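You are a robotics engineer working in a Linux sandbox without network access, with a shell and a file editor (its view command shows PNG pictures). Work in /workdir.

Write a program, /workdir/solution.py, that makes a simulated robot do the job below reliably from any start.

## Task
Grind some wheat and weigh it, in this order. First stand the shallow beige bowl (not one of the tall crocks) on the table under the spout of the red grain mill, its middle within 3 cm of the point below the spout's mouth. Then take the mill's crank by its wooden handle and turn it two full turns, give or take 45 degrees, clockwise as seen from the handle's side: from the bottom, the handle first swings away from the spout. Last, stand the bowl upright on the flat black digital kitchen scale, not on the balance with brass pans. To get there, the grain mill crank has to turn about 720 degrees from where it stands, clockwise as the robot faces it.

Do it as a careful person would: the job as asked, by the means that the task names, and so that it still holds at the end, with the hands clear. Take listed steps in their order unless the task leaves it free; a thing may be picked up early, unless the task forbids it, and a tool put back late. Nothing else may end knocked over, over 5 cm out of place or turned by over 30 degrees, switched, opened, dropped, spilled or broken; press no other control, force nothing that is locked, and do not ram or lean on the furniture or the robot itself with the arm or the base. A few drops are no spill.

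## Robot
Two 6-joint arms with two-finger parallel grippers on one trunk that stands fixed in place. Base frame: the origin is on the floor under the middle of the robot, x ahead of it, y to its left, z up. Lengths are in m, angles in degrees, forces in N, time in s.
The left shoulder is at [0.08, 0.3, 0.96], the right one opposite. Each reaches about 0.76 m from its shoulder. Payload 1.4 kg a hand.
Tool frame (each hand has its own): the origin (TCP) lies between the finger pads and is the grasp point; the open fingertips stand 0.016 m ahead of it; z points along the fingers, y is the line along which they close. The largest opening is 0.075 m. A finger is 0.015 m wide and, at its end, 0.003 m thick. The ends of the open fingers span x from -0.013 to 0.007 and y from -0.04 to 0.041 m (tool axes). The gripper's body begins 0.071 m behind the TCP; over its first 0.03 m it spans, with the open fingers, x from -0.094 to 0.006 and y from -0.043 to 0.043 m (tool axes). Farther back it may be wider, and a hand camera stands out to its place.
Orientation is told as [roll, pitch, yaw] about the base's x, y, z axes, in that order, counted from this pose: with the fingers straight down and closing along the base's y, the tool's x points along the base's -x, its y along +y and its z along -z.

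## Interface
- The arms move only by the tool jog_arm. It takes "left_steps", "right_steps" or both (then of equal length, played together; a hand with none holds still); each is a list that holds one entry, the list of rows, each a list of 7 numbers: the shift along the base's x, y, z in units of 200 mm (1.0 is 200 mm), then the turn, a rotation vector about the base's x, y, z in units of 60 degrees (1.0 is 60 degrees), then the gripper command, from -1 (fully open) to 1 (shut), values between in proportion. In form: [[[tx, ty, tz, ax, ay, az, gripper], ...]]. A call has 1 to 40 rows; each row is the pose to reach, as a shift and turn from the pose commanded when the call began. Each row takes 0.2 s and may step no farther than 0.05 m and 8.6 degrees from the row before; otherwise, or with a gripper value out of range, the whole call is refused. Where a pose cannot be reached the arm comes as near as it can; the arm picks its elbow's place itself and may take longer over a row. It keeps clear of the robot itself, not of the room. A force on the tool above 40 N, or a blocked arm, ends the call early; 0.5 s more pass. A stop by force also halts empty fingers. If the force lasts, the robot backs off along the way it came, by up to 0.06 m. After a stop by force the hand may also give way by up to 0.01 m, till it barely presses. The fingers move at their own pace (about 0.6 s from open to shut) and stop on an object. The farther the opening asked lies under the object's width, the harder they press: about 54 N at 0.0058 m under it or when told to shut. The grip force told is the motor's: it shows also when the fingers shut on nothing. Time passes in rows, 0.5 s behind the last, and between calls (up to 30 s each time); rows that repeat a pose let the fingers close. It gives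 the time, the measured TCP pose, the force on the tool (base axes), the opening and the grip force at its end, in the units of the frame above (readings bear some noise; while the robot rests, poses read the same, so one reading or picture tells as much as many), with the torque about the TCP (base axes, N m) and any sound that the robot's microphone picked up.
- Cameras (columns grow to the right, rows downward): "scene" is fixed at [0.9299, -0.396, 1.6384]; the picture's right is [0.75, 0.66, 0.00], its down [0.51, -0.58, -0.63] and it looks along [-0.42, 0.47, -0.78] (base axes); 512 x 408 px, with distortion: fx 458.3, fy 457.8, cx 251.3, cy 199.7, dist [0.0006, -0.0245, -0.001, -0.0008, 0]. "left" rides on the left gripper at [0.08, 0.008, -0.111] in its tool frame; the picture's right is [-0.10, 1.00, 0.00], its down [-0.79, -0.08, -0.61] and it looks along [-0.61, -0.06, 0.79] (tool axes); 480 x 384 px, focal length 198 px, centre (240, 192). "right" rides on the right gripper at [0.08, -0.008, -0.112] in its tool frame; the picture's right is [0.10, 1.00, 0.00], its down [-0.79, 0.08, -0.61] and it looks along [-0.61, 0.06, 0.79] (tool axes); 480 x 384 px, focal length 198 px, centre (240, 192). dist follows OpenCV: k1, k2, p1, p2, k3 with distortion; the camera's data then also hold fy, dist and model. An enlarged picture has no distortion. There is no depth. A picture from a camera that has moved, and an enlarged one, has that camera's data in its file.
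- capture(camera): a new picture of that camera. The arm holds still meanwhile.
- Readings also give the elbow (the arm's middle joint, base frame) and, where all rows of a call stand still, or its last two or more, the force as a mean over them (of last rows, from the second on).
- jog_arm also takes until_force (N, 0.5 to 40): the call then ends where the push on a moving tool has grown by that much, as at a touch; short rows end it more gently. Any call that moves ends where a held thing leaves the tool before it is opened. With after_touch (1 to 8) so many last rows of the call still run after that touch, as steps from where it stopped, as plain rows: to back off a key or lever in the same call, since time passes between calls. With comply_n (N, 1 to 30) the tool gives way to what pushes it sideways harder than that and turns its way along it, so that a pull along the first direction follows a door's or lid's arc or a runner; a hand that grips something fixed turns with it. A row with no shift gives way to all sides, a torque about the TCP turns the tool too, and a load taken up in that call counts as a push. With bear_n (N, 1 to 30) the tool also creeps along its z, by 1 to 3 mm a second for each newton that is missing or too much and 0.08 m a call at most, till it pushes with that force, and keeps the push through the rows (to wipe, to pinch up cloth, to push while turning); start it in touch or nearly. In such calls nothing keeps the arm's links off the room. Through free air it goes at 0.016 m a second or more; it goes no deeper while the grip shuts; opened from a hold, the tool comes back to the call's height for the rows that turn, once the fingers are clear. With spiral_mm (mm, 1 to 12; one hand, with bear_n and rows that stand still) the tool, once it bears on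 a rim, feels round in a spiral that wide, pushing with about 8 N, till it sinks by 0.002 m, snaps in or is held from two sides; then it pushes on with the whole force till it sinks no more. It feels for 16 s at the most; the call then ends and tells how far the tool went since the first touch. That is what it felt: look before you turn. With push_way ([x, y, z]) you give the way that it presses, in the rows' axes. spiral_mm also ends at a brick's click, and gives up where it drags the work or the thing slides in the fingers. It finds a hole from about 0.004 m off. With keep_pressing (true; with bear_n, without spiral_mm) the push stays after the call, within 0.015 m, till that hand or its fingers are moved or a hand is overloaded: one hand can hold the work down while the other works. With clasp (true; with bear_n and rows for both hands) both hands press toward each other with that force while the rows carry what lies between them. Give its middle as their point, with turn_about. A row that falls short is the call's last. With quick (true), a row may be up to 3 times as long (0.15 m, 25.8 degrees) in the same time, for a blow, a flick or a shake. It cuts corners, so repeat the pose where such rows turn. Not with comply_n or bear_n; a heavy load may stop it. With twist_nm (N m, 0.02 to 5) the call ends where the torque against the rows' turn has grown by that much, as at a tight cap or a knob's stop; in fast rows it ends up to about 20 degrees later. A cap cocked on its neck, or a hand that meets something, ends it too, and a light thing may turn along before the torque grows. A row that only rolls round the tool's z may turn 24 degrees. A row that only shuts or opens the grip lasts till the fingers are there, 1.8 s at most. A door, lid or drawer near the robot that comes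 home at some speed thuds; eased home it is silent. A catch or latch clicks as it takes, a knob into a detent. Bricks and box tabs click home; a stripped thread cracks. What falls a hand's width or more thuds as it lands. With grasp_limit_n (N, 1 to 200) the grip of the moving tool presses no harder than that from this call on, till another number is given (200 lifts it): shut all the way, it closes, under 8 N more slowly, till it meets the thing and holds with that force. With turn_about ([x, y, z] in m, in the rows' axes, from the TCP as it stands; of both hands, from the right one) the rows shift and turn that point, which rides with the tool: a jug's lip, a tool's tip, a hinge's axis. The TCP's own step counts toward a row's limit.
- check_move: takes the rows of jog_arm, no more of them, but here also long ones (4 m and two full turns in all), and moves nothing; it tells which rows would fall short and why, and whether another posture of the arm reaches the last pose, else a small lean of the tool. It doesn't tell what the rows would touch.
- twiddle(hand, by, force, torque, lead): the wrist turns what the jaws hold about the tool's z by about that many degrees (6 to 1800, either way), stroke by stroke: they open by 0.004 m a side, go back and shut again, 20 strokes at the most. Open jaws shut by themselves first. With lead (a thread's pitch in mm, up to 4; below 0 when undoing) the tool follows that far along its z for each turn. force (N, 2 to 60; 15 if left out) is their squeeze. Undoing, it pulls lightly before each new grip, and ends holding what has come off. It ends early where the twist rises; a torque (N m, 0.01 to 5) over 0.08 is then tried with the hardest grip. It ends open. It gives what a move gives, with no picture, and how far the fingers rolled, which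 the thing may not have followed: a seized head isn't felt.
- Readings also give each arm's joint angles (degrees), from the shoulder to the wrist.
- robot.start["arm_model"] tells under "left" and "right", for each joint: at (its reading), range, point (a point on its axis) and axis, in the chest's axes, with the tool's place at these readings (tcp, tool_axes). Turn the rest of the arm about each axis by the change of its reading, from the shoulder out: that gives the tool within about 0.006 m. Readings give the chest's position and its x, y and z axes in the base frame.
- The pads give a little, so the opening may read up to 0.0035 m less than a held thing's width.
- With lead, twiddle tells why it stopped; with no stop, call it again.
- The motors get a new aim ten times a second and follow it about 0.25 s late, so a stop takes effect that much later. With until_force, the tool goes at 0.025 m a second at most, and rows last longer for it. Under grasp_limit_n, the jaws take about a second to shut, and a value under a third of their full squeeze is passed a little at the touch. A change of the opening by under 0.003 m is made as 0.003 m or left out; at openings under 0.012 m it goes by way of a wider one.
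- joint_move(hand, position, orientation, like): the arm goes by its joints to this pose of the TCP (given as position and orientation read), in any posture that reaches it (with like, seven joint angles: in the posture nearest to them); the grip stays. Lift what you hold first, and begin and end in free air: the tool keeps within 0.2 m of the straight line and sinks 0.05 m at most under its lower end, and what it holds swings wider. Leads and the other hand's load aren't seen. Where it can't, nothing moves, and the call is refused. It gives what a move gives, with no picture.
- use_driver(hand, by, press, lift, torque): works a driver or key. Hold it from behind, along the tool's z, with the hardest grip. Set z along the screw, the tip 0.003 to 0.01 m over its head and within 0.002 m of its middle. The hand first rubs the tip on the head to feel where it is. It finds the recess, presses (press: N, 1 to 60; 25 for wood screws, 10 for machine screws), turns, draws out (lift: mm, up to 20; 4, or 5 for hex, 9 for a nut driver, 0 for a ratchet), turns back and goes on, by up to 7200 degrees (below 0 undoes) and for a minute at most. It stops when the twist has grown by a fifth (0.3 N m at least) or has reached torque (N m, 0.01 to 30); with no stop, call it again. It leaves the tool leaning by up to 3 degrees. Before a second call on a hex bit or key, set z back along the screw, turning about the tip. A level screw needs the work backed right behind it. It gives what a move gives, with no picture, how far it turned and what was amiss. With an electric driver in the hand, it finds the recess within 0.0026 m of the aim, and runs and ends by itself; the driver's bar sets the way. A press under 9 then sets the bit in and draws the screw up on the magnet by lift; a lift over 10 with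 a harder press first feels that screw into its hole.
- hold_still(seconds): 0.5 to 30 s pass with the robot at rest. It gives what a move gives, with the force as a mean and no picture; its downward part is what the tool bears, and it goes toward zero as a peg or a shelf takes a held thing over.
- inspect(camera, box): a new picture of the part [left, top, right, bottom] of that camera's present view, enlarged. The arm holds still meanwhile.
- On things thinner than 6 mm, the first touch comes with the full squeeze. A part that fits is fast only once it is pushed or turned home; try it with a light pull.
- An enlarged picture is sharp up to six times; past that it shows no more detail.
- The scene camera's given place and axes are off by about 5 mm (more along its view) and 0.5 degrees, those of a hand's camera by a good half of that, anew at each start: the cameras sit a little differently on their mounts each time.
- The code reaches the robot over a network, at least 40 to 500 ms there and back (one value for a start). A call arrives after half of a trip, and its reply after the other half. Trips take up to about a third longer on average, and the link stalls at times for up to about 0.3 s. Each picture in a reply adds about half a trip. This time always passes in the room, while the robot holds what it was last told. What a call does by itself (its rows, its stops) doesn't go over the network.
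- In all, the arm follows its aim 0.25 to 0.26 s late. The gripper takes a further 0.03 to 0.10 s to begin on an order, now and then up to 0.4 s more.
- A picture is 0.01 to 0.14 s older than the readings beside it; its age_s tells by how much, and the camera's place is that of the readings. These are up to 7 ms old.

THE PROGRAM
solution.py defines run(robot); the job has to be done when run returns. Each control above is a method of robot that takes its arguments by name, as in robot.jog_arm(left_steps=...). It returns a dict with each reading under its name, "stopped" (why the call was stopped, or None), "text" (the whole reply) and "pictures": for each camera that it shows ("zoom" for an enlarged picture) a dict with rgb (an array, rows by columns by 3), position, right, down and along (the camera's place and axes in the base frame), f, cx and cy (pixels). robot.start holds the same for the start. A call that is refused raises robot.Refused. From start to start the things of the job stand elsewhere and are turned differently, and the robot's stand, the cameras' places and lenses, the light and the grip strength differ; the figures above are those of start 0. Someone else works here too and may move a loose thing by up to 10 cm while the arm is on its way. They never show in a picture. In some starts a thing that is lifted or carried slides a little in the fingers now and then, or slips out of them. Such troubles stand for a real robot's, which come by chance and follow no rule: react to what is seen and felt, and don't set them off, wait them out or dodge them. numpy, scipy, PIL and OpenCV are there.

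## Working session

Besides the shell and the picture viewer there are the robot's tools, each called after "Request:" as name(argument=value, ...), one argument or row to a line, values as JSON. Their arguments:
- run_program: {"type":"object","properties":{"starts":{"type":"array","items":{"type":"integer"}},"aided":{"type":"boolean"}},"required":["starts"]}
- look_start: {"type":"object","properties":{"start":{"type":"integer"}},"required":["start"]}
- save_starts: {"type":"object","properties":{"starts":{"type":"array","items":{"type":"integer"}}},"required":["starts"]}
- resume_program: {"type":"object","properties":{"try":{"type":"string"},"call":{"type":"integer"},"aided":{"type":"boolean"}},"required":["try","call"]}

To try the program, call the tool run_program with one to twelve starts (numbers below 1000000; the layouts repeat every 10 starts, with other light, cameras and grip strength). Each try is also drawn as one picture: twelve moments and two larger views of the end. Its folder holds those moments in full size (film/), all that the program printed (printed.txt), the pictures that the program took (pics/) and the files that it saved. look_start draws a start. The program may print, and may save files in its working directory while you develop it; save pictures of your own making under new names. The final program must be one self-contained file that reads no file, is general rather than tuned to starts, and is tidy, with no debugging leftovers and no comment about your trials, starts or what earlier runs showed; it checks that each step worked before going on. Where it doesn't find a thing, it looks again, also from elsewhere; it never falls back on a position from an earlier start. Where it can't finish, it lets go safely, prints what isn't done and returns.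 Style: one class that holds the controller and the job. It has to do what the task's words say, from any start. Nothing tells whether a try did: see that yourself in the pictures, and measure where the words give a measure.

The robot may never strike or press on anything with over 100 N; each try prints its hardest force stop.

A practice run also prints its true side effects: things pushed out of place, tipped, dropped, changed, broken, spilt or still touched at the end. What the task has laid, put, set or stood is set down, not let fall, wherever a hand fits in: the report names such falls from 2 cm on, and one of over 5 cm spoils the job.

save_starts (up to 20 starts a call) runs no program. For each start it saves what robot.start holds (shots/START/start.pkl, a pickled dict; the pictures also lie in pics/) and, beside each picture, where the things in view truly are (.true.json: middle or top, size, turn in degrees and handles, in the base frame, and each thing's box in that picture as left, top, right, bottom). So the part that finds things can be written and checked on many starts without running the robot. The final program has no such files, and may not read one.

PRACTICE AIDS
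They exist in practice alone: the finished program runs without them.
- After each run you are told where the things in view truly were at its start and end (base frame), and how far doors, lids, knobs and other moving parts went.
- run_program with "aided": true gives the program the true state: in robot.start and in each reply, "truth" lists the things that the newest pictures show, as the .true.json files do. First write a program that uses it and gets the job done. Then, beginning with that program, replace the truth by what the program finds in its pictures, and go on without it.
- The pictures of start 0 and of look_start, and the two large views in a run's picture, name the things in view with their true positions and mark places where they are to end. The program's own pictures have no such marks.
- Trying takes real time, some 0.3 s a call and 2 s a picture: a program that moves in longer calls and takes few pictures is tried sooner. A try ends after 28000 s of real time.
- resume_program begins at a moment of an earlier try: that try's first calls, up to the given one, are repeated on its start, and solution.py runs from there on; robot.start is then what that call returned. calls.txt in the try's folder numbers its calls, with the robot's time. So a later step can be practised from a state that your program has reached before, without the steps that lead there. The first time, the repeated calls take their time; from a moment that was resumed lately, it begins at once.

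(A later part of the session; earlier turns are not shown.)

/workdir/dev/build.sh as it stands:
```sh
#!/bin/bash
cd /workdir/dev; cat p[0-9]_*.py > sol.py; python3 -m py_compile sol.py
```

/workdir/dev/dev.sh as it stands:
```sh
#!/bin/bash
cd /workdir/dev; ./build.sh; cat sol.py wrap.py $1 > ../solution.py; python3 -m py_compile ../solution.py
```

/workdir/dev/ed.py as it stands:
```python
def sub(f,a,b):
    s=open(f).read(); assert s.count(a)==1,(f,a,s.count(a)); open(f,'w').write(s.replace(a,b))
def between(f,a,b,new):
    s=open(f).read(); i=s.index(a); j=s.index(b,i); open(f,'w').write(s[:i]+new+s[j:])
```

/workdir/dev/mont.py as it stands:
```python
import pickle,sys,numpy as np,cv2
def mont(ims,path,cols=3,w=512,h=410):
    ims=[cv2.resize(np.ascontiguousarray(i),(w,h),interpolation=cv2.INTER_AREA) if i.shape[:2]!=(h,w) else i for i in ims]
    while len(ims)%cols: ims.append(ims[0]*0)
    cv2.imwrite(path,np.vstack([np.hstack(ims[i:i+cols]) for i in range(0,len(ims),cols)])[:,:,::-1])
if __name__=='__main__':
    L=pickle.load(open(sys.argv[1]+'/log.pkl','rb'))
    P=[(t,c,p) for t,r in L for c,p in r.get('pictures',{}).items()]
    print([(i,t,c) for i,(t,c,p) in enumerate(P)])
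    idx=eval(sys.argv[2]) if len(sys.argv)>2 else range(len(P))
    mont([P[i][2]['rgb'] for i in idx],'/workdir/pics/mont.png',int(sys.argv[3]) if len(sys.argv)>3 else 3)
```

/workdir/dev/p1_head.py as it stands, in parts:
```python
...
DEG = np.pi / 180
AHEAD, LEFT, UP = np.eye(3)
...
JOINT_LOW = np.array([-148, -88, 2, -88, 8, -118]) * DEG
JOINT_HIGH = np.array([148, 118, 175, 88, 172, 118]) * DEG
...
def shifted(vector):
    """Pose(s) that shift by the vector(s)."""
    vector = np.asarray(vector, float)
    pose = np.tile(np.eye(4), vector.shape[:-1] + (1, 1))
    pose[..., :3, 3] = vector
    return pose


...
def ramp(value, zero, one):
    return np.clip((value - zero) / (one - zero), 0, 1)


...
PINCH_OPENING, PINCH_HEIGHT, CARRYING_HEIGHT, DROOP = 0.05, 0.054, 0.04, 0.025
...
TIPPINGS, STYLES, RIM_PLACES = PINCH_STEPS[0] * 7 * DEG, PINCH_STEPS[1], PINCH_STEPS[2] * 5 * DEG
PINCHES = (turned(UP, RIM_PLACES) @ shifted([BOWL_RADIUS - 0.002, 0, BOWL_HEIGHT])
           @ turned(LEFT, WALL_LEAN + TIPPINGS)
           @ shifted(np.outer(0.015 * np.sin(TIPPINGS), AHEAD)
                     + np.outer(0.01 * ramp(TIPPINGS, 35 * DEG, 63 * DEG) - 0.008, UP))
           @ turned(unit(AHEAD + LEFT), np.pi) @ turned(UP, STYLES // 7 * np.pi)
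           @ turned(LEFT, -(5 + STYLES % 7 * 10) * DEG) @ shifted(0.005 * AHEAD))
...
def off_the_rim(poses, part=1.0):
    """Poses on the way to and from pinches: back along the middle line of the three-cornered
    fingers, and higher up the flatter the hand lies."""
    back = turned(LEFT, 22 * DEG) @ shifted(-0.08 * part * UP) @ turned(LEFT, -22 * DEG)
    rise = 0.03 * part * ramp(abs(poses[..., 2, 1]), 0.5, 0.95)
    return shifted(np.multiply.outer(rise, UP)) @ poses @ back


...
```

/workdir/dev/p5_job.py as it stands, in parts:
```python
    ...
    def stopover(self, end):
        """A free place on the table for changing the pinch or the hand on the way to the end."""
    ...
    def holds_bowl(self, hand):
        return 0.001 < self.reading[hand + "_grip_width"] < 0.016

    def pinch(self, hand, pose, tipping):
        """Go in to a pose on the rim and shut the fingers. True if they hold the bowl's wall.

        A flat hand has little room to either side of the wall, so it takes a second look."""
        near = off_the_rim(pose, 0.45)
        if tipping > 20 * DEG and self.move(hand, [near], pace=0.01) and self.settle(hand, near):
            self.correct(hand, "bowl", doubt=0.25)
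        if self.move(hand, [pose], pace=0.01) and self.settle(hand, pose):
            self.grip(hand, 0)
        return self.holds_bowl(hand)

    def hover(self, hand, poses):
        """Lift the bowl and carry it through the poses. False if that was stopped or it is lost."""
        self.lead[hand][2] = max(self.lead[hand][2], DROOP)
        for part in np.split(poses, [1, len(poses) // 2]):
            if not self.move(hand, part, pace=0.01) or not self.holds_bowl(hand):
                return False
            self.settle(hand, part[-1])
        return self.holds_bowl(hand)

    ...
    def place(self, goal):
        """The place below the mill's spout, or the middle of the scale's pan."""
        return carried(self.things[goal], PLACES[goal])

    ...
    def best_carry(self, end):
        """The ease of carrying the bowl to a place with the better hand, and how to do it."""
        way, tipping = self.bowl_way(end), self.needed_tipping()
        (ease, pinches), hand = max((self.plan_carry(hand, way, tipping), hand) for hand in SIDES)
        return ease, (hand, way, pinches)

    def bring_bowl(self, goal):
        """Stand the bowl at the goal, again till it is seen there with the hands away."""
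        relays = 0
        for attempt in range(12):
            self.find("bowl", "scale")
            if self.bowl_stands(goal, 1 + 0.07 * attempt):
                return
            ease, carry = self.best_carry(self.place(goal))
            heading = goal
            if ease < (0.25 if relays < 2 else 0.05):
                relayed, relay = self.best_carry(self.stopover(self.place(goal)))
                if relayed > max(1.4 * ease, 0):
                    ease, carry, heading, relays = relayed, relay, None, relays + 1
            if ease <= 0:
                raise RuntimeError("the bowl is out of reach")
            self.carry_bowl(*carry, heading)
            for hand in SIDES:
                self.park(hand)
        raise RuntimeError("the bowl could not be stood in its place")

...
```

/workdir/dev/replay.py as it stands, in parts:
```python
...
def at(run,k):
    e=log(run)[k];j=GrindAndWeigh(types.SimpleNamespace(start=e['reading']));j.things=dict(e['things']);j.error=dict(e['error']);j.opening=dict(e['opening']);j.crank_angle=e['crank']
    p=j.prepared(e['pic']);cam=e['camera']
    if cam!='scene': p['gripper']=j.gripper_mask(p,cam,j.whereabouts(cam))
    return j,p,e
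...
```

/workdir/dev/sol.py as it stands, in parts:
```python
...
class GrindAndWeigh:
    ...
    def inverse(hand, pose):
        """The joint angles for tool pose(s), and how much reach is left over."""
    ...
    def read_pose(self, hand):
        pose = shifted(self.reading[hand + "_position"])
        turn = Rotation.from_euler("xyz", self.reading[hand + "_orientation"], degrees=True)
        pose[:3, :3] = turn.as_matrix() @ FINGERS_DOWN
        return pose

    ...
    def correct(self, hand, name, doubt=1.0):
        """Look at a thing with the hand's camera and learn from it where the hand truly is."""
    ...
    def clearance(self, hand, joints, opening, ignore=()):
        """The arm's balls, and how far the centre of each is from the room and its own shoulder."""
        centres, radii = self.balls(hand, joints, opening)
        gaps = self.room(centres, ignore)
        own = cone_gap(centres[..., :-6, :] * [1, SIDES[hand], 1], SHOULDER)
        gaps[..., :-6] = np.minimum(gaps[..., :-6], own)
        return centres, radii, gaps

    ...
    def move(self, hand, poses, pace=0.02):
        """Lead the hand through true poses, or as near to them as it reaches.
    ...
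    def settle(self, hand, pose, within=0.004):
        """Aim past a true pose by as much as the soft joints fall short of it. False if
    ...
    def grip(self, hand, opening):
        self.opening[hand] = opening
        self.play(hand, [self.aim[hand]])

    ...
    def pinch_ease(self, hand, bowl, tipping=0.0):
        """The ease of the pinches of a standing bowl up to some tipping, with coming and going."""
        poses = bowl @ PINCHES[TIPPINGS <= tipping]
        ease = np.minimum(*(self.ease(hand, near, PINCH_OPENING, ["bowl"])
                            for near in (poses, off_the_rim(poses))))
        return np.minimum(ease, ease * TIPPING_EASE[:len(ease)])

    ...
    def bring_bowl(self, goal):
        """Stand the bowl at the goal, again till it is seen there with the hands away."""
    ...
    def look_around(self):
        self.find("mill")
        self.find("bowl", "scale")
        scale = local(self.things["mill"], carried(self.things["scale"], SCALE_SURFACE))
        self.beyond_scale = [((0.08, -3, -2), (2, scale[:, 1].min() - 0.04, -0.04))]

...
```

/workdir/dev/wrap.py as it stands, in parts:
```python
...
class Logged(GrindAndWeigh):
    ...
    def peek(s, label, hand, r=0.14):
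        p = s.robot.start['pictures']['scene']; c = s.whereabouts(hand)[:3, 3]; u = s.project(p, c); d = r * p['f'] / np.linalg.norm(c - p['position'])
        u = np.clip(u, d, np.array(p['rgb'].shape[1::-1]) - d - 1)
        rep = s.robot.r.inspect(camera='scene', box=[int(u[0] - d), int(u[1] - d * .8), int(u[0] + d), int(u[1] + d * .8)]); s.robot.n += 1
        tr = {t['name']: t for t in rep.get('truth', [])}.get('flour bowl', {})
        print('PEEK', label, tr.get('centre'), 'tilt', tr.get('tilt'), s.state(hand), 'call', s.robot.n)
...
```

Request:
run_program(
  starts=[12],
  aided=true,
)

```text
start 12: the program ran to its end; ended at 486 s after 240 calls; force stops 0; side effects: none; picture: runs/024_start12/film.png
truly, at the start (base frame, m): flour bowl middle [0.762, -0.084, 0.871], turned -42.0 degrees; grain mill catching spot top [0.51, -0.015, 0.84], turned -90.0 degrees; grain mill crank middle [0.324, 0.11, 0.952], turned to -0.0 degrees (shut 0.0, open 360.0); kitchen scale pan top [0.593, -0.32, 0.858], turned 90.0 degrees; kitchen scale middle [0.611, -0.32, 0.849], turned 90.0 degrees; utensil drawer middle [0.586, -0.243, 0.712], slid to 0.0 (shut 0.0, open 0.319); kitchen scale tare button middle [0.697, -0.265, 0.859], slid to -0.0 (shut 0.0, open 0.002); left balance tray middle [0.62, -0.555, 0.958], turned to 0.0 degrees (shut -12.0, open 12.0); bread roll middle [0.636, 0.65, 0.923]; kitchen balance middle [0.62, -0.68, 0.92], turned -90.0 degrees; balance beam middle [0.62, -0.68, 0.921], turned to -0.0 degrees (shut -9.0, open 9.0); napkin drawer middle [0.743, 0.563, 0.77], slid to -0.0 (shut 0.0, open 0.319)
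truly, at the end (base frame, m): flour bowl middle [0.879, 0.003, 0.871], turned -35.0 degrees; grain mill catching spot top [0.51, -0.015, 0.84], turned -90.0 degrees; grain mill crank middle [0.324, 0.11, 0.952], turned to -0.0 degrees (shut 0.0, open 360.0); kitchen scale pan top [0.593, -0.32, 0.858], turned 90.0 degrees
truly, parts that move: grain mill crank turns from 0 (shut) to 360 (open) degrees: -0 at the start, -0 to -0 on the way, -0 at the end; utensil drawer slides from 0 (shut) to 319 (open) mm: 0 at the start, 0 to 0 on the way, 0 at the end; kitchen scale tare button slides from 0 (shut) to 2 (open) mm: -0 at the start, -0 to -0 on the way, -0 at the end; left balance tray turns from -12 (shut) to 12 (open) degrees: 0 at the start, 0 to 0 on the way, 0 at the end; balance beam turns from -9 (shut) to 9 (open) degrees: -0 at the start, -0 to -0 on the way, -0 at the end; napkin drawer slides from 0 (shut) to 319 (open) mm: -0 at the start, -0 to -0 on the way, -0 at the end; coffee mill crank turns from 0 (shut) to 360 (open) degrees: 0 at the start, 0 to 0 on the way, 0 at the end
> carry:21 correct False:1 !!:2  NO:2 go left False:16 hover right False:2
d-4 u0 p0 l4 r miss -1,4 pushed 0 -> w5.1 tilt 50 moved -3 KEPT | d-4 u0 p18 l2 r miss -1,0 pushed 0 -> w0.0 tilt 0 moved 34 lost STOP | d-4 u8 p0 l4 r miss -1,2 pushed 0 -> w4.3 tilt 35 moved 7 lost | d-4 u8 p21 l2 r miss 0,2 pushed 0 -> w5.5 tilt 8 moved 11 lost | d2 u0 p0 l2 r miss -1,2 pushed 77 -> w0.0 tilt 0 moved 0 lost
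```

```bash
cd /workdir/runs/024_start12; grep -n RESULT log.txt | cut -c1-30; awk '/RESULT/{n++} n>=1 && n<=4' log.txt | grep -vE '^\s+(move|settle)' | cut -c1-170 | head -90
```

```text
45:RESULT d-4 u0 p0 l4 r miss 
67:RESULT d-4 u0 p18 l2 r miss
98:RESULT d-4 u8 p0 l4 r miss 
125:RESULT d-4 u8 p21 l2 r mis
144:RESULT d2 u0 p0 l2 r miss 
RESULT d-4 u0 p0 l4 r miss -1,4 pushed 0 -> w5.1 tilt 50 moved -3 KEPT
[pic 6 call 36 scene] bowl [0.737, -0.088, 0.871] tilt 0 crank -0.0
locate bowl near [ 0.736 -0.083  0.84 ] tilt 0 match 0.93
go right True P[ 0.598 -0.107  0.936] off[ 2 -3  6  0  0 -1] F[1 0 4] w0.0503 f0.1 (call 40, t 77.0)
[pic 7 call 41 scene] bowl [0.737, -0.088, 0.871] tilt 0 crank -0.0
locate bowl near [ 0.735 -0.083  0.84 ] tilt 0 match 0.94
  [pic 8 call 42 right] bowl [0.737, -0.088, 0.871] tilt 0 crank -0.0
  measure bowl 0.84 [-4.8 -9.8 -5.6  0.3 -0.1 -0.7  0. ]
correct True shift [-10.9  -5.5   9.9] turn [-1.4  0.  -0.8] crank 0.0 (call 42, t 77.0)
settle True miss [-1.4 -3.2 -4.5 -0.1  0.2 -0.4] (call 44, t 79.7)
move right True P[ 0.633 -0.105  0.9  ] off[-2  1  6  0 -1  0] F[-4 -1  2] w0.0503 f0.1 M[-1 -1  0  0  0  0] (call 45, t 81.5)
settle True miss [-1.  -0.9  0.4  0.2 -0.4 -0. ] (call 45, t 81.5)
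  [pic 9 call 46 right] bowl [0.737, -0.088, 0.871] tilt 0 crank -0.0
  measure bowl 0.83 [-2.1 -3.8  5.7 -0.4  0.3 -0.2  0. ]
correct True shift [-9.1 -1.4  5.4] turn [-1.  -0.3 -0.7] crank 0.0 (call 46, t 81.5)
move right True P[ 0.666 -0.101  0.884] off[-1  1  6  0 -1  0] F[-7 -1  3] w0.0503 f0.1 M[-1 -1  0  0  0  0] (call 47, t 83.2)
settle True miss [-0.7 -1.1  0.5  0.3 -0.5  0. ] (call 47, t 83.2)
   !! call 51 stopped in row 1 (right hand): the held thing left the tool; the commanded pose is now the measured one []
grip right None P[ 0.668 -0.101  0.881] off[1 0 3 0 0 0] F[3 0 0] w0.0503 f0.1 (call 54, t 89.7)
move right True P[ 0.59  -0.121  0.916] off[  0  -2 -11  -1   2   0] F[ 5  0 -3] w0.0503 f0.0 M[-1 -2 -7  0  1  0] (call 55, t 92.3)
RESULT d-4 u0 p18 l2 r miss -1,0 pushed 0 -> w0.0 tilt 0 moved 34 lost STOP
[pic 10 call 56 scene] bowl [0.77, -0.077, 0.871] tilt 0 crank -0.0
locate bowl near [ 0.769 -0.073  0.84 ] tilt 0 match 0.94
go right True P[ 0.64  -0.144  0.937] off[-2 -3  1  0 -1  0] F[-4 -2  2] w0.0503 f0.0 (call 59, t 101.3)
[pic 11 call 60 scene] bowl [0.77, -0.077, 0.871] tilt 0 crank -0.0
locate bowl near [ 0.769 -0.073  0.84 ] tilt 0 match 0.96
  [pic 12 call 61 right] bowl [0.77, -0.077, 0.871] tilt 0 crank -0.0
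  measure bowl 0.96 [-7.2 -1.8 -1.  -1.1 -1.2 -0.1  0. ]
correct True shift [-1.6  0.7  2.4] turn [0.3 0.2 0.2] crank 0.0 (call 61, t 101.3)
settle True miss [-1.2  0.3  2.2 -0.  -0.4  0.3] (call 63, t 103.6)
move right True P[ 0.675 -0.13   0.921] off[-2  0  2  0 -1  0] F[-4 -2  2] w0.0503 f0.0 M[-1  0  7  0 -1  0] (call 64, t 105.4)
settle True miss [-0.   2.   0.6  0.2 -0.2  0.4] (call 65, t 106.3)
  [pic 13 call 66 right] bowl [0.77, -0.077, 0.871] tilt 0 crank -0.0
  measure bowl 0.97 [ 0.2 -0.2  0.8 -0.1 -0.1 -0.   0. ]
correct True shift [-1.8  0.9  1.3] turn [0.3 0.3 0.3] crank 0.0 (call 66, t 106.3)
move right True P[ 0.71  -0.121  0.897] off[-2  0  3  1 -1  0] F[-6 -1  4] w0.0503 f0.0 M[0 0 2 0 0 0] (call 67, t 108.3)
settle True miss [-0.1 -0.3  1.7 -0.1  0.   0.1] (call 67, t 108.3)
plan_carry right ease -0.90 tip [63. 28. 21. 21.] style 11 places 220..245 (call 70, t 109.5)
   !! call 74 stopped in row 1 (right hand): the held thing left the tool; the commanded pose is now the measured one []
hover right False P[ 0.708 -0.13   0.901] off[ -2   1 -11   0   1   0] F[ 8  3 -1] w0.0 f38.1 (call 75, t 120.5)
grip right None P[ 0.708 -0.13   0.899] off[ -2   2 -12   0   1   0] F[-1  0  0] w0.0495 f0.1 (call 76, t 122.1)
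move right True P[ 0.658 -0.142  0.962] off[ 3  0 -5  0  0  0] F[6 2 0] w0.0495 f0.1 M[ 1  0 -3  0  0  0] (call 77, t 124.3)
RESULT d-4 u8 p0 l4 r miss -1,2 pushed 0 -> w4.3 tilt 35 moved 7 lost
[pic 14 call 78 scene] bowl [0.799, -0.054, 0.871] tilt 0 crank -0.0
locate bowl near NO
locate bowl any [ 0.797 -0.05   0.84 ] tilt 0 match 0.96
go right True P[ 0.648 -0.086  0.95 ] off[1 0 8 0 0 0] F[ 1 -1  2] w0.0495 f0.0 (call 81, t 134.0)
[pic 15 call 82 scene] bowl [0.799, -0.054, 0.871] tilt 0 crank -0.0
locate bowl near [ 0.797 -0.05   0.84 ] tilt 0 match 0.96
  [pic 16 call 83 right] bowl [0.799, -0.054, 0.871] tilt 0 crank -0.0
  measure bowl 0.88 [-1.4 -5.5 -3.4  0.9 -0.  -0.9  0. ]
correct True shift [-2.4  6.8  2.6] turn [-0.3 -0.4 -0.5] crank 0.0 (call 83, t 134.0)
settle True miss [ 0.4 -0.7 -2.8 -0.1  0.1 -0.2] (call 86, t 137.5)
move right True P[ 0.69  -0.084  0.92 ] off[-2  1  7  0 -1  0] F[-5 -1  2] w0.0495 f0.0 M[ 0 -1  6  0 -1  0] (call 87, t 139.4)
settle True miss [ 1.2  1.1  1.6  0.1 -0.3  0.1] (call 88, t 140.3)
  [pic 17 call 89 right] bowl [0.799, -0.054, 0.871] tilt 0 crank -0.0
  measure bowl 0.82 [ 0.8  1.3 -0.5 -0.  -0.4  0.   0. ]
correct True shift [-3.3  5.6  2.8] turn [-0.5 -0.4 -0.3] crank 0.0 (call 89, t 140.3)
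move right True P[ 0.725 -0.073  0.896] off[-2  2  8  0 -1  0] F[-11  -2   4] w0.0495 f0.1 M[1 1 2 0 0 0] (call 90, t 142.2)
settle True miss [ 0.6  0.7  2.3 -0.  -0.2  0. ] (call 90, t 142.2)
plan_carry right ease -0.80 tip [63. 35. 35. 28.] style 2 places 190..175 (call 96, t 151.6)
hover right False P[ 0.728 -0.073  0.902] off[ -2   0 -16  -1   1   0] F[-2 -1 -2] w0.0 f38.4 (call 97, t 156.0)
grip right None P[ 0.727 -0.072  0.903] off[ -2   1 -15   0   1   0] F[ 2  0 -2] w0.0495 f0.2 (call 98, t 157.0)
move right True P[ 0.654 -0.091  0.972] off[ 2 -1 -8  0  1  0] F[ 7  2 -2] w0.0495 f0.1 M[ 2 -1 22  0  0  0] (call 99, t 159.8)
RESULT d-4 u8 p21 l2 r miss 0,2 pushed 0 -> w5.5 tilt 8 moved 11 lost
[pic 18 call 100 scene] bowl [0.823, -0.05, 0.871] tilt 0 crank -0.0
locate bowl near [ 0.821 -0.047  0.84 ] tilt 0 match 0.84
go right True P[ 0.674 -0.087  0.933] off[-2  0  2  0  1  0] F[-6 -2  2] w0.0495 f0.0 (call 102, t 162.6)
[pic 19 call 103 scene] bowl [0.823, -0.05, 0.871] tilt 0 crank -0.0
locate bowl near [ 0.822 -0.046  0.84 ] tilt 0 match 0.96
  [pic 20 call 104 right] bowl [0.823, -0.05, 0.871] tilt 0 crank -0.0
  measure bowl 0.86 [-1.1 -2.   0.3 -0.1 -0.  -0.4  0. ]
correct True shift [-3.1  7.9  2.7] turn [-0.6 -0.8 -0.3] crank 0.0 (call 104, t 162.6)
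settle True miss [-2.1  2.3  1.7 -0.1  0.6  0.5] (call 104, t 162.6)
move right True P[ 0.718 -0.079  0.908] off[-1  2  7  0  0  0] F[-7 -2  2] w0.0495 f0.1 M[0 1 2 0 0 0] (call 105, t 165.1)
settle True miss [-0.5  0.7  2.4 -0.1 -0.1  0. ] (call 105, t 165.1)
  [pic 21 call 106 right] bowl [0.879, 0.003, 0.871] tilt 0 crank -0.0
  measure bowl 0.53 [-7.3  9.4 11.3  0.6  1.2  1.8  0. ]
correct False shift [-3.1  7.9  2.7] turn [-0.6 -0.8 -0.3] crank 0.0 (call 106, t 165.1)
move right True P[ 0.752 -0.071  0.887] off[-1  3  7  0 -1  0] F[-10  -3   2] w0.0495 f0.0 M[0 1 2 0 0 0] (call 107, t 167.2)
settle True miss [-0.3  1.3  2.2 -0.1 -0.1 -0.2] (call 107, t 167.2)
grip right None P[ 0.752 -0.069  0.887] off[-1  4  8  0 -1  0] F[-1  0  0] w0.0503 f0.0 (call 111, t 170.6)
move right True P[ 0.676 -0.088  0.929] off[  1  -1 -10   0   1   0] F[ 5  1 -3] w0.0503 f0.0 M[ 0 -1 -5  0  0  0] (call 112, t 173.2)
```

```bash
cd /workdir/dev; export OMP_NUM_THREADS=1; cat replay.py; python3 replay.py 024_start12 '[8,9,12,13,16,17]'
```

```text
# rebuild the job's state at a logged picture
import sys,pickle,types,time
from sol import *
from mont import mont
np.set_printoptions(suppress=True,linewidth=200,precision=3)
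MM=np.array([1e3]*3+[1/DEG]*4)
_c={}
def log(run):
    if run not in _c: _c[run]=pickle.load(open(f'/workdir/runs/{run}/log.pkl','rb'))
    return _c[run]
def at(run,k):
    e=log(run)[k];j=GrindAndWeigh(types.SimpleNamespace(start=e['reading']));j.things=dict(e['things']);j.error=dict(e['error']);j.opening=dict(e['opening']);j.crank_angle=e['crank']
    p=j.prepared(e['pic']);cam=e['camera']
    if cam!='scene': p['gripper']=j.gripper_mask(p,cam,j.whereabouts(cam))
    return j,p,e
def draw(j,p,im,name,T,col,S=1,ang=0):
    pts,px,n,m,share=j.outline(p,name,T,ang)
    if len(px)==0: return
    d,st=j.find_edges(p,px,n,2)
    for u,ok in zip(px,(abs(d)<1.3)&(st>0.045)): cv2.circle(im,tuple(((u+0.5)*S-0.5).round().astype(int)),1,col if ok or col!=(0,255,0) else (255,0,255),-1)
def show(run,k,S=2,refit=False,name=None):
    j,p,e=at(run,k);im=cv2.resize(p['rgb'],None,fx=S,fy=S,interpolation=cv2.INTER_CUBIC)
    if 'gripper' in p: im[cv2.resize(cv2.morphologyEx(p['gripper'],cv2.MORPH_GRADIENT,np.ones((2,2))),None,fx=S,fy=S)>.5]=(255,255,0)
    if 'fit' in e or name:
        if refit: name=name or e['fit'][0];m,st=j.measure(p,name,float(__import__("os").environ["REFIT"]));print(run,k,name,round(m,2),(st*MM).round(1))
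        else: name,m,st=e['fit']
        draw(j,p,im,name,j.things[name],(0,128,255),S,j.crank_angle);draw(j,p,im,name,stepped(j.things[name],st,p['position']),(0,255,0),S,j.crank_angle+st[6])
    for n,T in e.get('found',{}).items(): draw(j,p,im,n,T,(0,255,0),S,j.crank_angle)
    cv2.putText(im,f'{run} {k}',(5,25),0,.8,(255,255,255),2);return im
if __name__=='__main__':
    items=[(r,k) for r,ks in zip(sys.argv[1::2],sys.argv[2::2]) for k in eval(ks)]
    import os
    ims=[show(r,k,refit='REFIT' in os.environ) for r,k in items];n=2 if len(ims)<=4 else 3;w=900 if n==2 else 640
    mont(ims,'../pics/mont.png',n,w,w*4//5)
```

View /workdir/pics/mont.png

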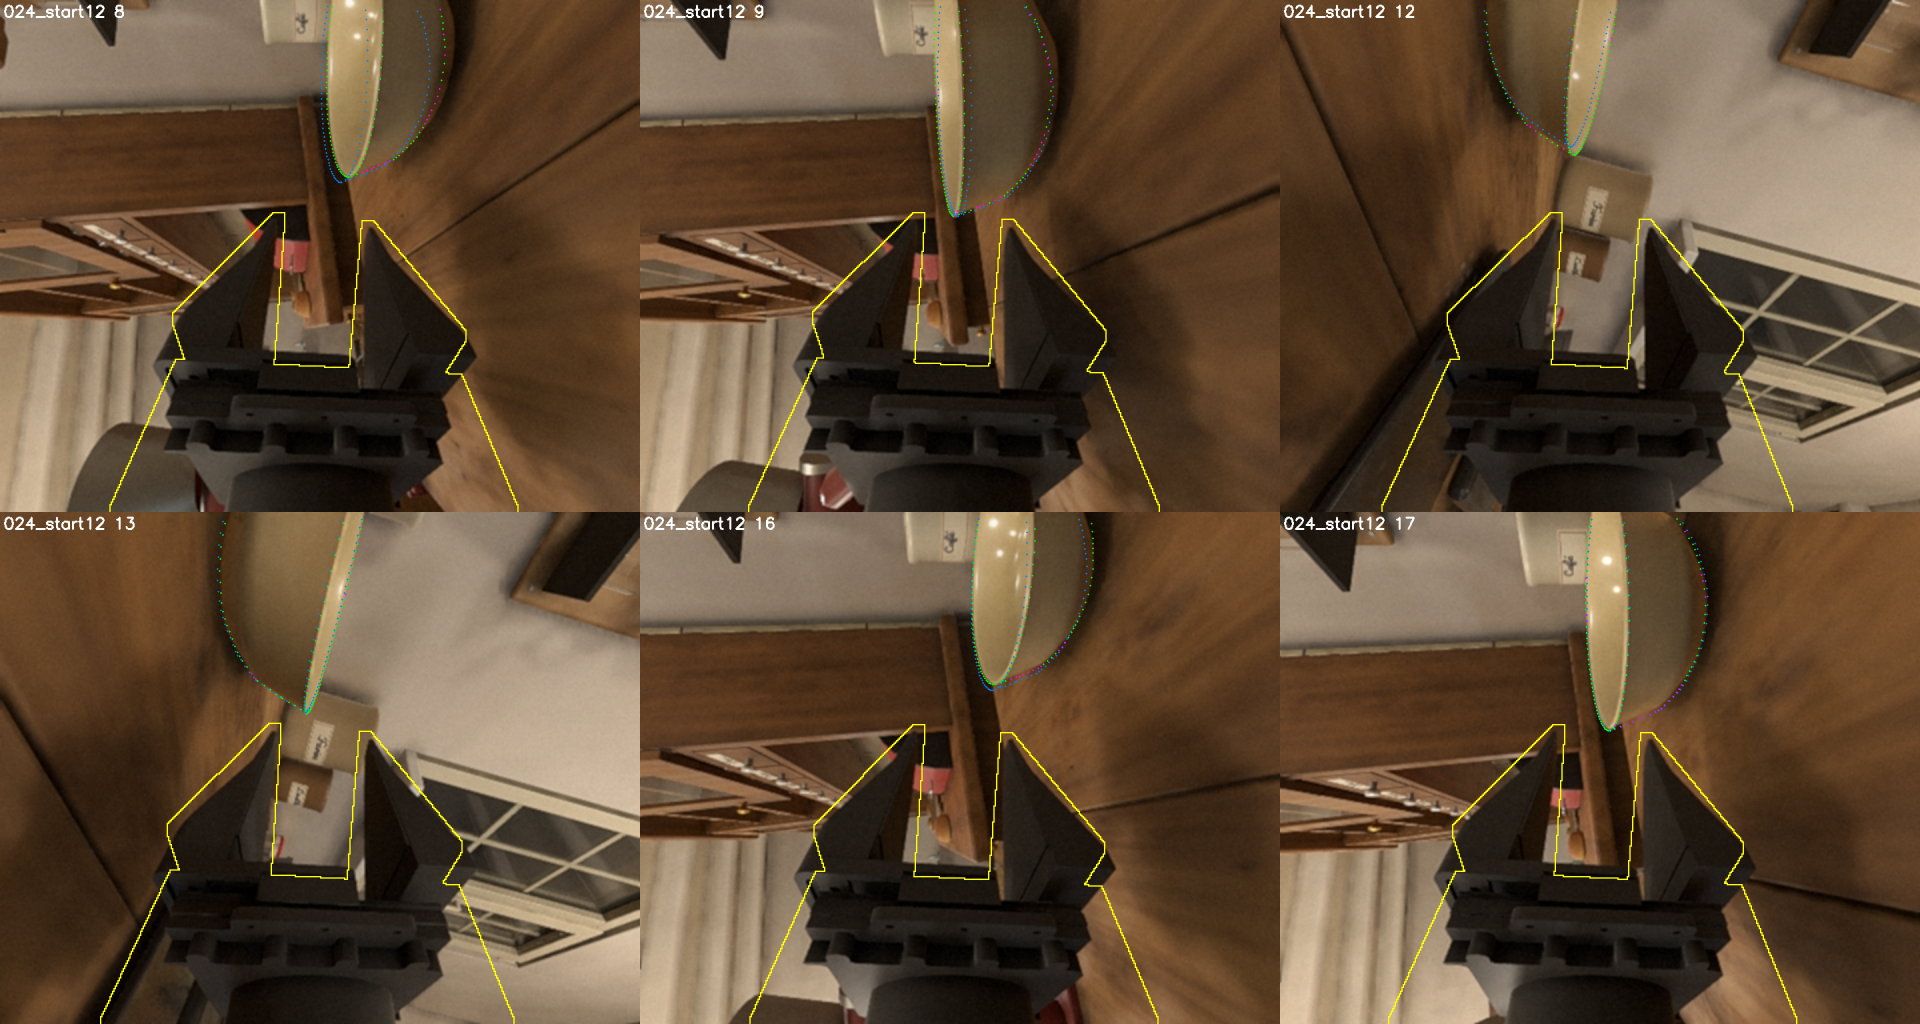

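```bash
cd /workdir/dev; export OMP_NUM_THREADS=1; python3 - <<'E'
from ed import *
sub('p1_head.py','''           @ shifted(np.outer(0.015 * np.sin(TIPPINGS), AHEAD)
                     + np.outer(0.01 * ramp(TIPPINGS, 35 * DEG, 63 * DEG) - 0.008, UP))
''','''           @ shifted(np.outer(0.015 * np.sin(TIPPINGS), AHEAD) - 0.008 * UP)
''')
E
./build.sh; cat > t36.py <<'E'
from replay import *
j,p,e=at('018_start104',2);j.things.update(e['found']);j.things['bowl'][:3,3]=[.904,-.306,.84]
bowl=j.things['bowl'];P=bowl@PINCHES;q,slack=j.inverse('right',P)
c,r,g=j.clearance('right',q,PINCH_OPENING,['bowl']);gap=(g-r).min(1)
q2,_=j.inverse('right',off_the_rim(P));c,r,g=j.clearance('right',q2,PINCH_OPENING,['bowl']);gap2=(g-r).min(1)
margin=np.minimum(q-JOINT_LOW,JOINT_HIGH-q).min(1)/DEG
ease=j.pinch_ease('right',bowl,np.inf)
for t in (63,56,49):
  for s in range(14):
    m=np.where(np.isclose(TIPPINGS,t*DEG)&(STYLES==s))[0];k=m[slack[m].argmax()]
    if s%7<5: print(t,s,round(RIM_PLACES[k]/DEG),'slack %.1f gap %.1f gap2 %.1f margin %.0f ease %.2f'%(slack[k]*1e3,gap[k]*1e3,gap2[k]*1e3,margin[k],ease[k]))
E
python3 t36.py
```

```text
63 0 185 slack -1.3 gap 3.4 gap2 49.2 margin 16 ease 0.03
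63 1 180 slack -1.1 gap 2.9 gap2 49.4 margin 16 ease 0.03
63 2 170 slack -1.7 gap 2.3 gap2 48.8 margin 16 ease 0.03
63 3 165 slack -3.9 gap 1.4 gap2 47.4 margin 16 ease 0.02
63 4 155 slack -7.3 gap 0.4 gap2 45.3 margin 16 ease 0.01
63 7 175 slack -1.4 gap 3.4 gap2 32.8 margin 16 ease 0.03
63 8 180 slack -0.9 gap 2.9 gap2 35.3 margin 16 ease 0.04
63 9 190 slack -1.8 gap 2.3 gap2 35.7 margin 16 ease 0.03
63 10 195 slack -3.8 gap 1.4 gap2 36.2 margin 16 ease 0.02
63 11 205 slack -7.5 gap 0.4 gap2 35.5 margin 16 ease 0.01
56 0 185 slack -7.3 gap 10.7 gap2 52.2 margin 16 ease 0.02
56 1 180 slack -7.1 gap 10.0 gap2 61.5 margin 16 ease 0.02
56 2 170 slack -7.1 gap 9.0 gap2 54.5 margin 16 ease 0.02
56 3 165 slack -8.6 gap 7.5 gap2 62.6 margin 16 ease 0.02
56 4 155 slack -10.7 gap 5.7 gap2 56.9 margin 16 ease 0.01
56 7 175 slack -7.4 gap 10.7 gap2 45.2 margin 16 ease 0.02
56 8 180 slack -6.9 gap 10.0 gap2 34.4 margin 16 ease 0.02
56 9 190 slack -7.2 gap 9.0 gap2 45.5 margin 16 ease 0.02
56 10 195 slack -8.5 gap 7.5 gap2 38.6 margin 16 ease 0.02
56 11 205 slack -10.8 gap 5.7 gap2 51.2 margin 16 ease 0.01
49 0 185 slack -18.5 gap 11.7 gap2 54.9 margin 16 ease -0.02
49 1 175 slack -18.2 gap 11.3 gap2 47.6 margin 16 ease -0.02
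49 2 170 slack -17.5 gap 11.2 gap2 58.2 margin 16 ease -0.01
49 3 160 slack -17.6 gap 11.4 gap2 49.0 margin 16 ease -0.01
49 4 155 slack -17.8 gap 11.4 gap2 59.7 margin 16 ease -0.02
49 7 175 slack -18.5 gap 11.7 gap2 41.4 margin 16 ease -0.02
49 8 180 slack -18.1 gap 11.3 gap2 28.6 margin 16 ease -0.02
49 9 190 slack -17.5 gap 11.2 gap2 38.7 margin 16 ease -0.01
49 10 195 slack -17.6 gap 11.4 gap2 31.2 margin 16 ease -0.01
49 11 205 slack -17.8 gap 11.4 gap2 46.3 margin 16 ease -0.02
```

```bash
cd /workdir/dev; export OMP_NUM_THREADS=1; python3 - <<'E'
from ed import *
between('p5_job.py','        near = off_the_rim(pose, 0.45)','    def hover(self','''        for part in (0.45, 0) if tipping > 20 * DEG else (0,):
            near = off_the_rim(pose, part)
            if not (self.move(hand, [near], pace=0.01) and self.settle(hand, near)):
                return False
            if part > 0 and not self.correct(hand, "bowl", doubt=0.25):
                return False
        self.grip(hand, 0)
        return self.holds_bowl(hand)

''')
sub('p5_job.py','''                if relayed > max(1.4 * ease, 0):''','''                if relayed > max(ease, 0) and (relayed > 1.4 * ease or ease < 0.05):''')
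E
./build.sh; cat > t37.py <<'E'
from replay import *
j,p,e=at('018_start104',2);j.things.update(e['found'])
for dx in (-.04,-.02,-.01,-.005,0,.005,.01):
  for rep in range(2):
    j.things['bowl'][:3,3]=[.904+dx,-.306,.84];out=[]
    for end in (j.place('mill'),j.stopover(j.place('mill'))):
        e,(h,way,p)=j.best_carry(end);k=p[0]
        out.append('%.3f tip %.0f style %d slack %.1f'%(e,TIPPINGS[k]/DEG,STYLES[k],j.inverse(h,way[0]@PINCHES[k])[1]*1e3))
    print(dx,out)
E
time python3 t37.py
```

```text
-0.04 ['0.277 tip 42 style 12 slack 12.8', '0.277 tip 42 style 12 slack 12.8']
-0.04 ['0.277 tip 42 style 12 slack 12.8', '0.277 tip 42 style 12 slack 12.8']
-0.02 ['0.093 tip 56 style 11 slack 9.2', '0.150 tip 56 style 9 slack 12.8']
-0.02 ['0.093 tip 56 style 11 slack 9.2', '0.150 tip 56 style 9 slack 12.8']
-0.01 ['0.039 tip 56 style 11 slack -0.8', '0.056 tip 56 style 9 slack 2.8']
-0.01 ['0.039 tip 56 style 11 slack -0.8', '0.057 tip 56 style 2 slack 2.9']
-0.005 ['0.026 tip 56 style 11 slack -5.8', '0.032 tip 56 style 10 slack -3.5']
-0.005 ['0.026 tip 56 style 11 slack -5.8', '0.033 tip 63 style 9 slack 3.2']
0 ['0.009 tip 63 style 11 slack -9.6', '0.033 tip 63 style 9 slack -1.8']
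0 ['0.009 tip 63 style 11 slack -9.6', '0.033 tip 63 style 2 slack -1.7']
0.005 ['0.006 tip 63 style 11 slack -12.5', '0.021 tip 63 style 2 slack -6.7']
0.005 ['0.006 tip 63 style 11 slack -12.5', '0.021 tip 63 style 2 slack -6.7']
0.01 ['0.003 tip 63 style 10 slack -13.8', '0.008 tip 63 style 2 slack -11.7']
0.01 ['0.003 tip 63 style 3 slack -13.9', '0.008 tip 63 style 2 slack -11.7']
real	1m19.069s
user	1m12.579s
sys	0m6.475s
```

```bash
cd /workdir/dev; cat > x3.py <<'E'
_grip = Logged.grip
def grip(s, hand, opening):
    flat = abs(s.read_pose(hand)[2, 1]) > 0.6
    if opening == 0 and flat: s.peek('before', hand)
    r = _grip(s, hand, opening)
    if opening == 0 and flat: s.peek('shut', hand)
    return r
Logged.grip = grip
def MAIN(job):
    job.look_around(); job.bring_bowl('mill'); print('bowl placed')
E
./dev.sh x3.py
```

```text
(no output)
```

Request:
run_program(
  starts=[104,4,14,44,64],
  aided=true,
)

```text
start 104: the program ran to its end; ended at 168 s after 68 calls; force stops 0; side effects: none; picture: runs/025_start104/film.png
truly, at the start (base frame, m): flour bowl middle [0.904, -0.306, 0.871], turned -161.0 degrees; grain mill catching spot top [0.704, -0.159, 0.84], turned -135.0 degrees; grain mill crank middle [0.66, 0.061, 0.952], turned to -0.0 degrees (shut 0.0, open 360.0); kitchen scale pan top [0.543, -0.337, 0.858], turned 45.0 degrees; kitchen scale middle [0.556, -0.349, 0.849], turned 45.0 degrees; kitchen scale tare button middle [0.655, -0.371, 0.859], slid to -0.0 (shut 0.0, open 0.002)
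truly, at the end (base frame, m): flour bowl middle [0.696, -0.159, 0.871], turned -150.0 degrees; grain mill catching spot top [0.704, -0.159, 0.84], turned -135.0 degrees; grain mill crank middle [0.66, 0.061, 0.952], turned to -0.0 degrees (shut 0.0, open 360.0); kitchen scale pan top [0.543, -0.337, 0.858], turned 45.0 degrees; right balance tray middle [0.223, -0.796, 0.958], turned to 0.0 degrees (shut -12.0, open 12.0); balance beam middle [0.311, -0.707, 0.921], turned to -0.0 degrees (shut -9.0, open 9.0); half kilo weight middle [0.028, -0.792, 0.87], turned -135.0 degrees; left balance tray middle [0.399, -0.619, 0.958], turned to 0.0 degrees (shut -12.0, open 12.0); kitchen balance middle [0.311, -0.707, 0.92], turned -135.0 degrees; two hundred gram weight middle [-0.018, -0.838, 0.862], turned -135.0 degrees; two hundred gram weight middle [-0.057, -0.877, 0.862], turned -135.0 degrees
truly, parts that move: grain mill crank turns from 0 (shut) to 360 (open) degrees: -0 at the start, -0 to -0 on the way, -0 at the end; kitchen scale tare button slides from 0 (shut) to 2 (open) mm: -0 at the start, -0 to -0 on the way, -0 at the end; utensil drawer slides from 0 (shut) to 319 (open) mm: 0 at the start, 0 to 0 on the way, 0 at the end; left balance tray turns from -12 (shut) to 12 (open) degrees: 0 at the start, 0 to 0 on the way, 0 at the end; balance beam turns from -9 (shut) to 9 (open) degrees: -0 at the start, -0 to -0 on the way, -0 at the end; right balance tray turns from -12 (shut) to 12 (open) degrees: 0 at the start, 0 to 0 on the way, 0 at the end
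> carry:2  NO:1
bowl placed

start 4: the program ran to its end; ended at 153 s after 66 calls; force stops 0; side effects: none; picture: runs/025_start4/film.png
truly, at the start (base frame, m): flour bowl middle [0.904, -0.306, 0.871], turned -161.0 degrees; grain mill catching spot top [0.704, -0.159, 0.84], turned -135.0 degrees; grain mill crank middle [0.66, 0.061, 0.952], turned to -0.0 degrees (shut 0.0, open 360.0); kitchen scale pan top [0.543, -0.337, 0.858], turned 45.0 degrees; kitchen scale middle [0.556, -0.349, 0.849], turned 45.0 degrees; kitchen scale tare button middle [0.655, -0.371, 0.859], slid to -0.0 (shut 0.0, open 0.002)
truly, at the end (base frame, m): flour bowl middle [0.703, -0.164, 0.871], turned -160.0 degrees; grain mill catching spot top [0.704, -0.159, 0.84], turned -135.0 degrees; grain mill crank middle [0.66, 0.061, 0.952], turned to -0.0 degrees (shut 0.0, open 360.0); kitchen scale pan top [0.543, -0.337, 0.858], turned 45.0 degrees; right balance tray middle [0.223, -0.796, 0.958], turned to 0.0 degrees (shut -12.0, open 12.0); balance beam middle [0.311, -0.707, 0.921], turned to -0.0 degrees (shut -9.0, open 9.0); half kilo weight middle [0.028, -0.792, 0.87], turned -135.0 degrees; left balance tray middle [0.399, -0.619, 0.958], turned to 0.0 degrees (shut -12.0, open 12.0); kitchen balance middle [0.311, -0.707, 0.92], turned -135.0 degrees; two hundred gram weight middle [-0.018, -0.838, 0.862], turned -135.0 degrees; two hundred gram weight middle [-0.057, -0.877, 0.862], turned -135.0 degrees
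truly, parts that move: grain mill crank turns from 0 (shut) to 360 (open) degrees: -0 at the start, -0 to -0 on the way, -0 at the end; kitchen scale tare button slides from 0 (shut) to 2 (open) mm: -0 at the start, -0 to -0 on the way, -0 at the end; utensil drawer slides from 0 (shut) to 319 (open) mm: 0 at the start, 0 to 0 on the way, 0 at the end; left balance tray turns from -12 (shut) to 12 (open) degrees: 0 at the start, 0 to 0 on the way, 0 at the end; balance beam turns from -9 (shut) to 9 (open) degrees: -0 at the start, -0 to -0 on the way, -0 at the end; right balance tray turns from -12 (shut) to 12 (open) degrees: 0 at the start, 0 to 0 on the way, 0 at the end
> carry:2
bowl placed

start 14: the program ran to its end; ended at 155 s after 62 calls; force stops 0; side effects: none; picture: runs/025_start14/film.png
truly, at the start (base frame, m): flour bowl middle [0.904, -0.306, 0.871], turned -161.0 degrees; grain mill catching spot top [0.704, -0.159, 0.84], turned -135.0 degrees; grain mill crank middle [0.66, 0.061, 0.952], turned to -0.0 degrees (shut 0.0, open 360.0); kitchen scale pan top [0.543, -0.337, 0.858], turned 45.0 degrees; kitchen scale middle [0.556, -0.349, 0.849], turned 45.0 degrees; kitchen scale tare button middle [0.655, -0.371, 0.859], slid to -0.0 (shut 0.0, open 0.002)
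truly, at the end (base frame, m): flour bowl middle [0.702, -0.161, 0.871], turned -150.0 degrees; grain mill catching spot top [0.704, -0.159, 0.84], turned -135.0 degrees; grain mill crank middle [0.66, 0.061, 0.952], turned to -0.0 degrees (shut 0.0, open 360.0); kitchen scale pan top [0.543, -0.337, 0.858], turned 45.0 degrees; right balance tray middle [0.223, -0.796, 0.958], turned to 0.0 degrees (shut -12.0, open 12.0); balance beam middle [0.311, -0.707, 0.921], turned to -0.0 degrees (shut -9.0, open 9.0); half kilo weight middle [0.028, -0.792, 0.87], turned -135.0 degrees; left balance tray middle [0.399, -0.619, 0.958], turned to 0.0 degrees (shut -12.0, open 12.0); kitchen balance middle [0.311, -0.707, 0.92], turned -135.0 degrees; two hundred gram weight middle [-0.018, -0.838, 0.862], turned -135.0 degrees; two hundred gram weight middle [-0.057, -0.877, 0.862], turned -135.0 degrees
truly, parts that move: grain mill crank turns from 0 (shut) to 360 (open) degrees: -0 at the start, -0 to -0 on the way, -0 at the end; kitchen scale tare button slides from 0 (shut) to 2 (open) mm: -0 at the start, -0 to -0 on the way, -0 at the end; utensil drawer slides from 0 (shut) to 319 (open) mm: 0 at the start, 0 to 0 on the way, 0 at the end; left balance tray turns from -12 (shut) to 12 (open) degrees: 0 at the start, 0 to 0 on the way, 0 at the end; balance beam turns from -9 (shut) to 9 (open) degrees: -0 at the start, -0 to -0 on the way, -0 at the end; right balance tray turns from -12 (shut) to 12 (open) degrees: 0 at the start, 0 to 0 on the way, 0 at the end
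> carry:2
bowl placed

start 44: the program ran to its end; ended at 161 s after 65 calls; force stops 0; side effects: none; picture: runs/025_start44/film.png
truly, at the start (base frame, m): flour bowl middle [0.904, -0.306, 0.871], turned -161.0 degrees; grain mill catching spot top [0.704, -0.159, 0.84], turned -135.0 degrees; grain mill crank middle [0.66, 0.061, 0.952], turned to -0.0 degrees (shut 0.0, open 360.0); kitchen scale pan top [0.543, -0.337, 0.858], turned 45.0 degrees; kitchen scale middle [0.556, -0.349, 0.849], turned 45.0 degrees; kitchen scale tare button middle [0.655, -0.371, 0.859], slid to -0.0 (shut 0.0, open 0.002); left balance tray middle [0.399, -0.619, 0.958], turned to 0.0 degrees (shut -12.0, open 12.0)
truly, at the end (base frame, m): flour bowl middle [0.701, -0.163, 0.871], turned -159.0 degrees; grain mill catching spot top [0.704, -0.159, 0.84], turned -135.0 degrees; grain mill crank middle [0.66, 0.061, 0.952], turned to -0.0 degrees (shut 0.0, open 360.0); kitchen scale pan top [0.543, -0.337, 0.858], turned 45.0 degrees; right balance tray middle [0.223, -0.796, 0.958], turned to 0.0 degrees (shut -12.0, open 12.0); balance beam middle [0.311, -0.707, 0.921], turned to -0.0 degrees (shut -9.0, open 9.0); half kilo weight middle [0.028, -0.792, 0.87], turned -135.0 degrees; left balance tray middle [0.399, -0.619, 0.958], turned to 0.0 degrees (shut -12.0, open 12.0); kitchen balance middle [0.311, -0.707, 0.92], turned -135.0 degrees; two hundred gram weight middle [-0.018, -0.838, 0.862], turned -135.0 degrees; two hundred gram weight middle [-0.057, -0.877, 0.862], turned -135.0 degrees
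truly, parts that move: grain mill crank turns from 0 (shut) to 360 (open) degrees: -0 at the start, -0 to -0 on the way, -0 at the end; kitchen scale tare button slides from 0 (shut) to 2 (open) mm: -0 at the start, -0 to -0 on the way, -0 at the end; left balance tray turns from -12 (shut) to 12 (open) degrees: 0 at the start, 0 to 0 on the way, 0 at the end; utensil drawer slides from 0 (shut) to 319 (open) mm: 0 at the start, 0 to 0 on the way, 0 at the end; balance beam turns from -9 (shut) to 9 (open) degrees: -0 at the start, -0 to -0 on the way, -0 at the end; right balance tray turns from -12 (shut) to 12 (open) degrees: 0 at the start, 0 to 0 on the way, 0 at the end
> carry:2
bowl placed

start 64: the program ran to its end; ended at 3 s after 3 calls; force stops 0; side effects: none; picture: runs/025_start64/film.png
truly, at the start (base frame, m): flour bowl middle [0.904, -0.306, 0.871], turned -161.0 degrees; grain mill catching spot top [0.704, -0.159, 0.84], turned -135.0 degrees; grain mill crank middle [0.66, 0.061, 0.952], turned to -0.0 degrees (shut 0.0, open 360.0); kitchen scale pan top [0.543, -0.337, 0.858], turned 45.0 degrees; kitchen scale middle [0.556, -0.349, 0.849], turned 45.0 degrees; kitchen scale tare button middle [0.655, -0.371, 0.859], slid to -0.0 (shut 0.0, open 0.002)
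truly, at the end (base frame, m): flour bowl middle [0.904, -0.306, 0.871], turned -161.0 degrees; grain mill catching spot top [0.704, -0.159, 0.84], turned -135.0 degrees; grain mill crank middle [0.66, 0.061, 0.952], turned to -0.0 degrees (shut 0.0, open 360.0); kitchen scale pan top [0.543, -0.337, 0.858], turned 45.0 degrees; kitchen scale middle [0.556, -0.349, 0.849], turned 45.0 degrees; kitchen scale tare button middle [0.655, -0.371, 0.859], slid to -0.0 (shut 0.0, open 0.002)
truly, parts that move: grain mill crank turns from 0 (shut) to 360 (open) degrees: -0 at the start, -0 to -0 on the way, -0 at the end; kitchen scale tare button slides from 0 (shut) to 2 (open) mm: -0 at the start, -0 to -0 on the way, -0 at the end
```

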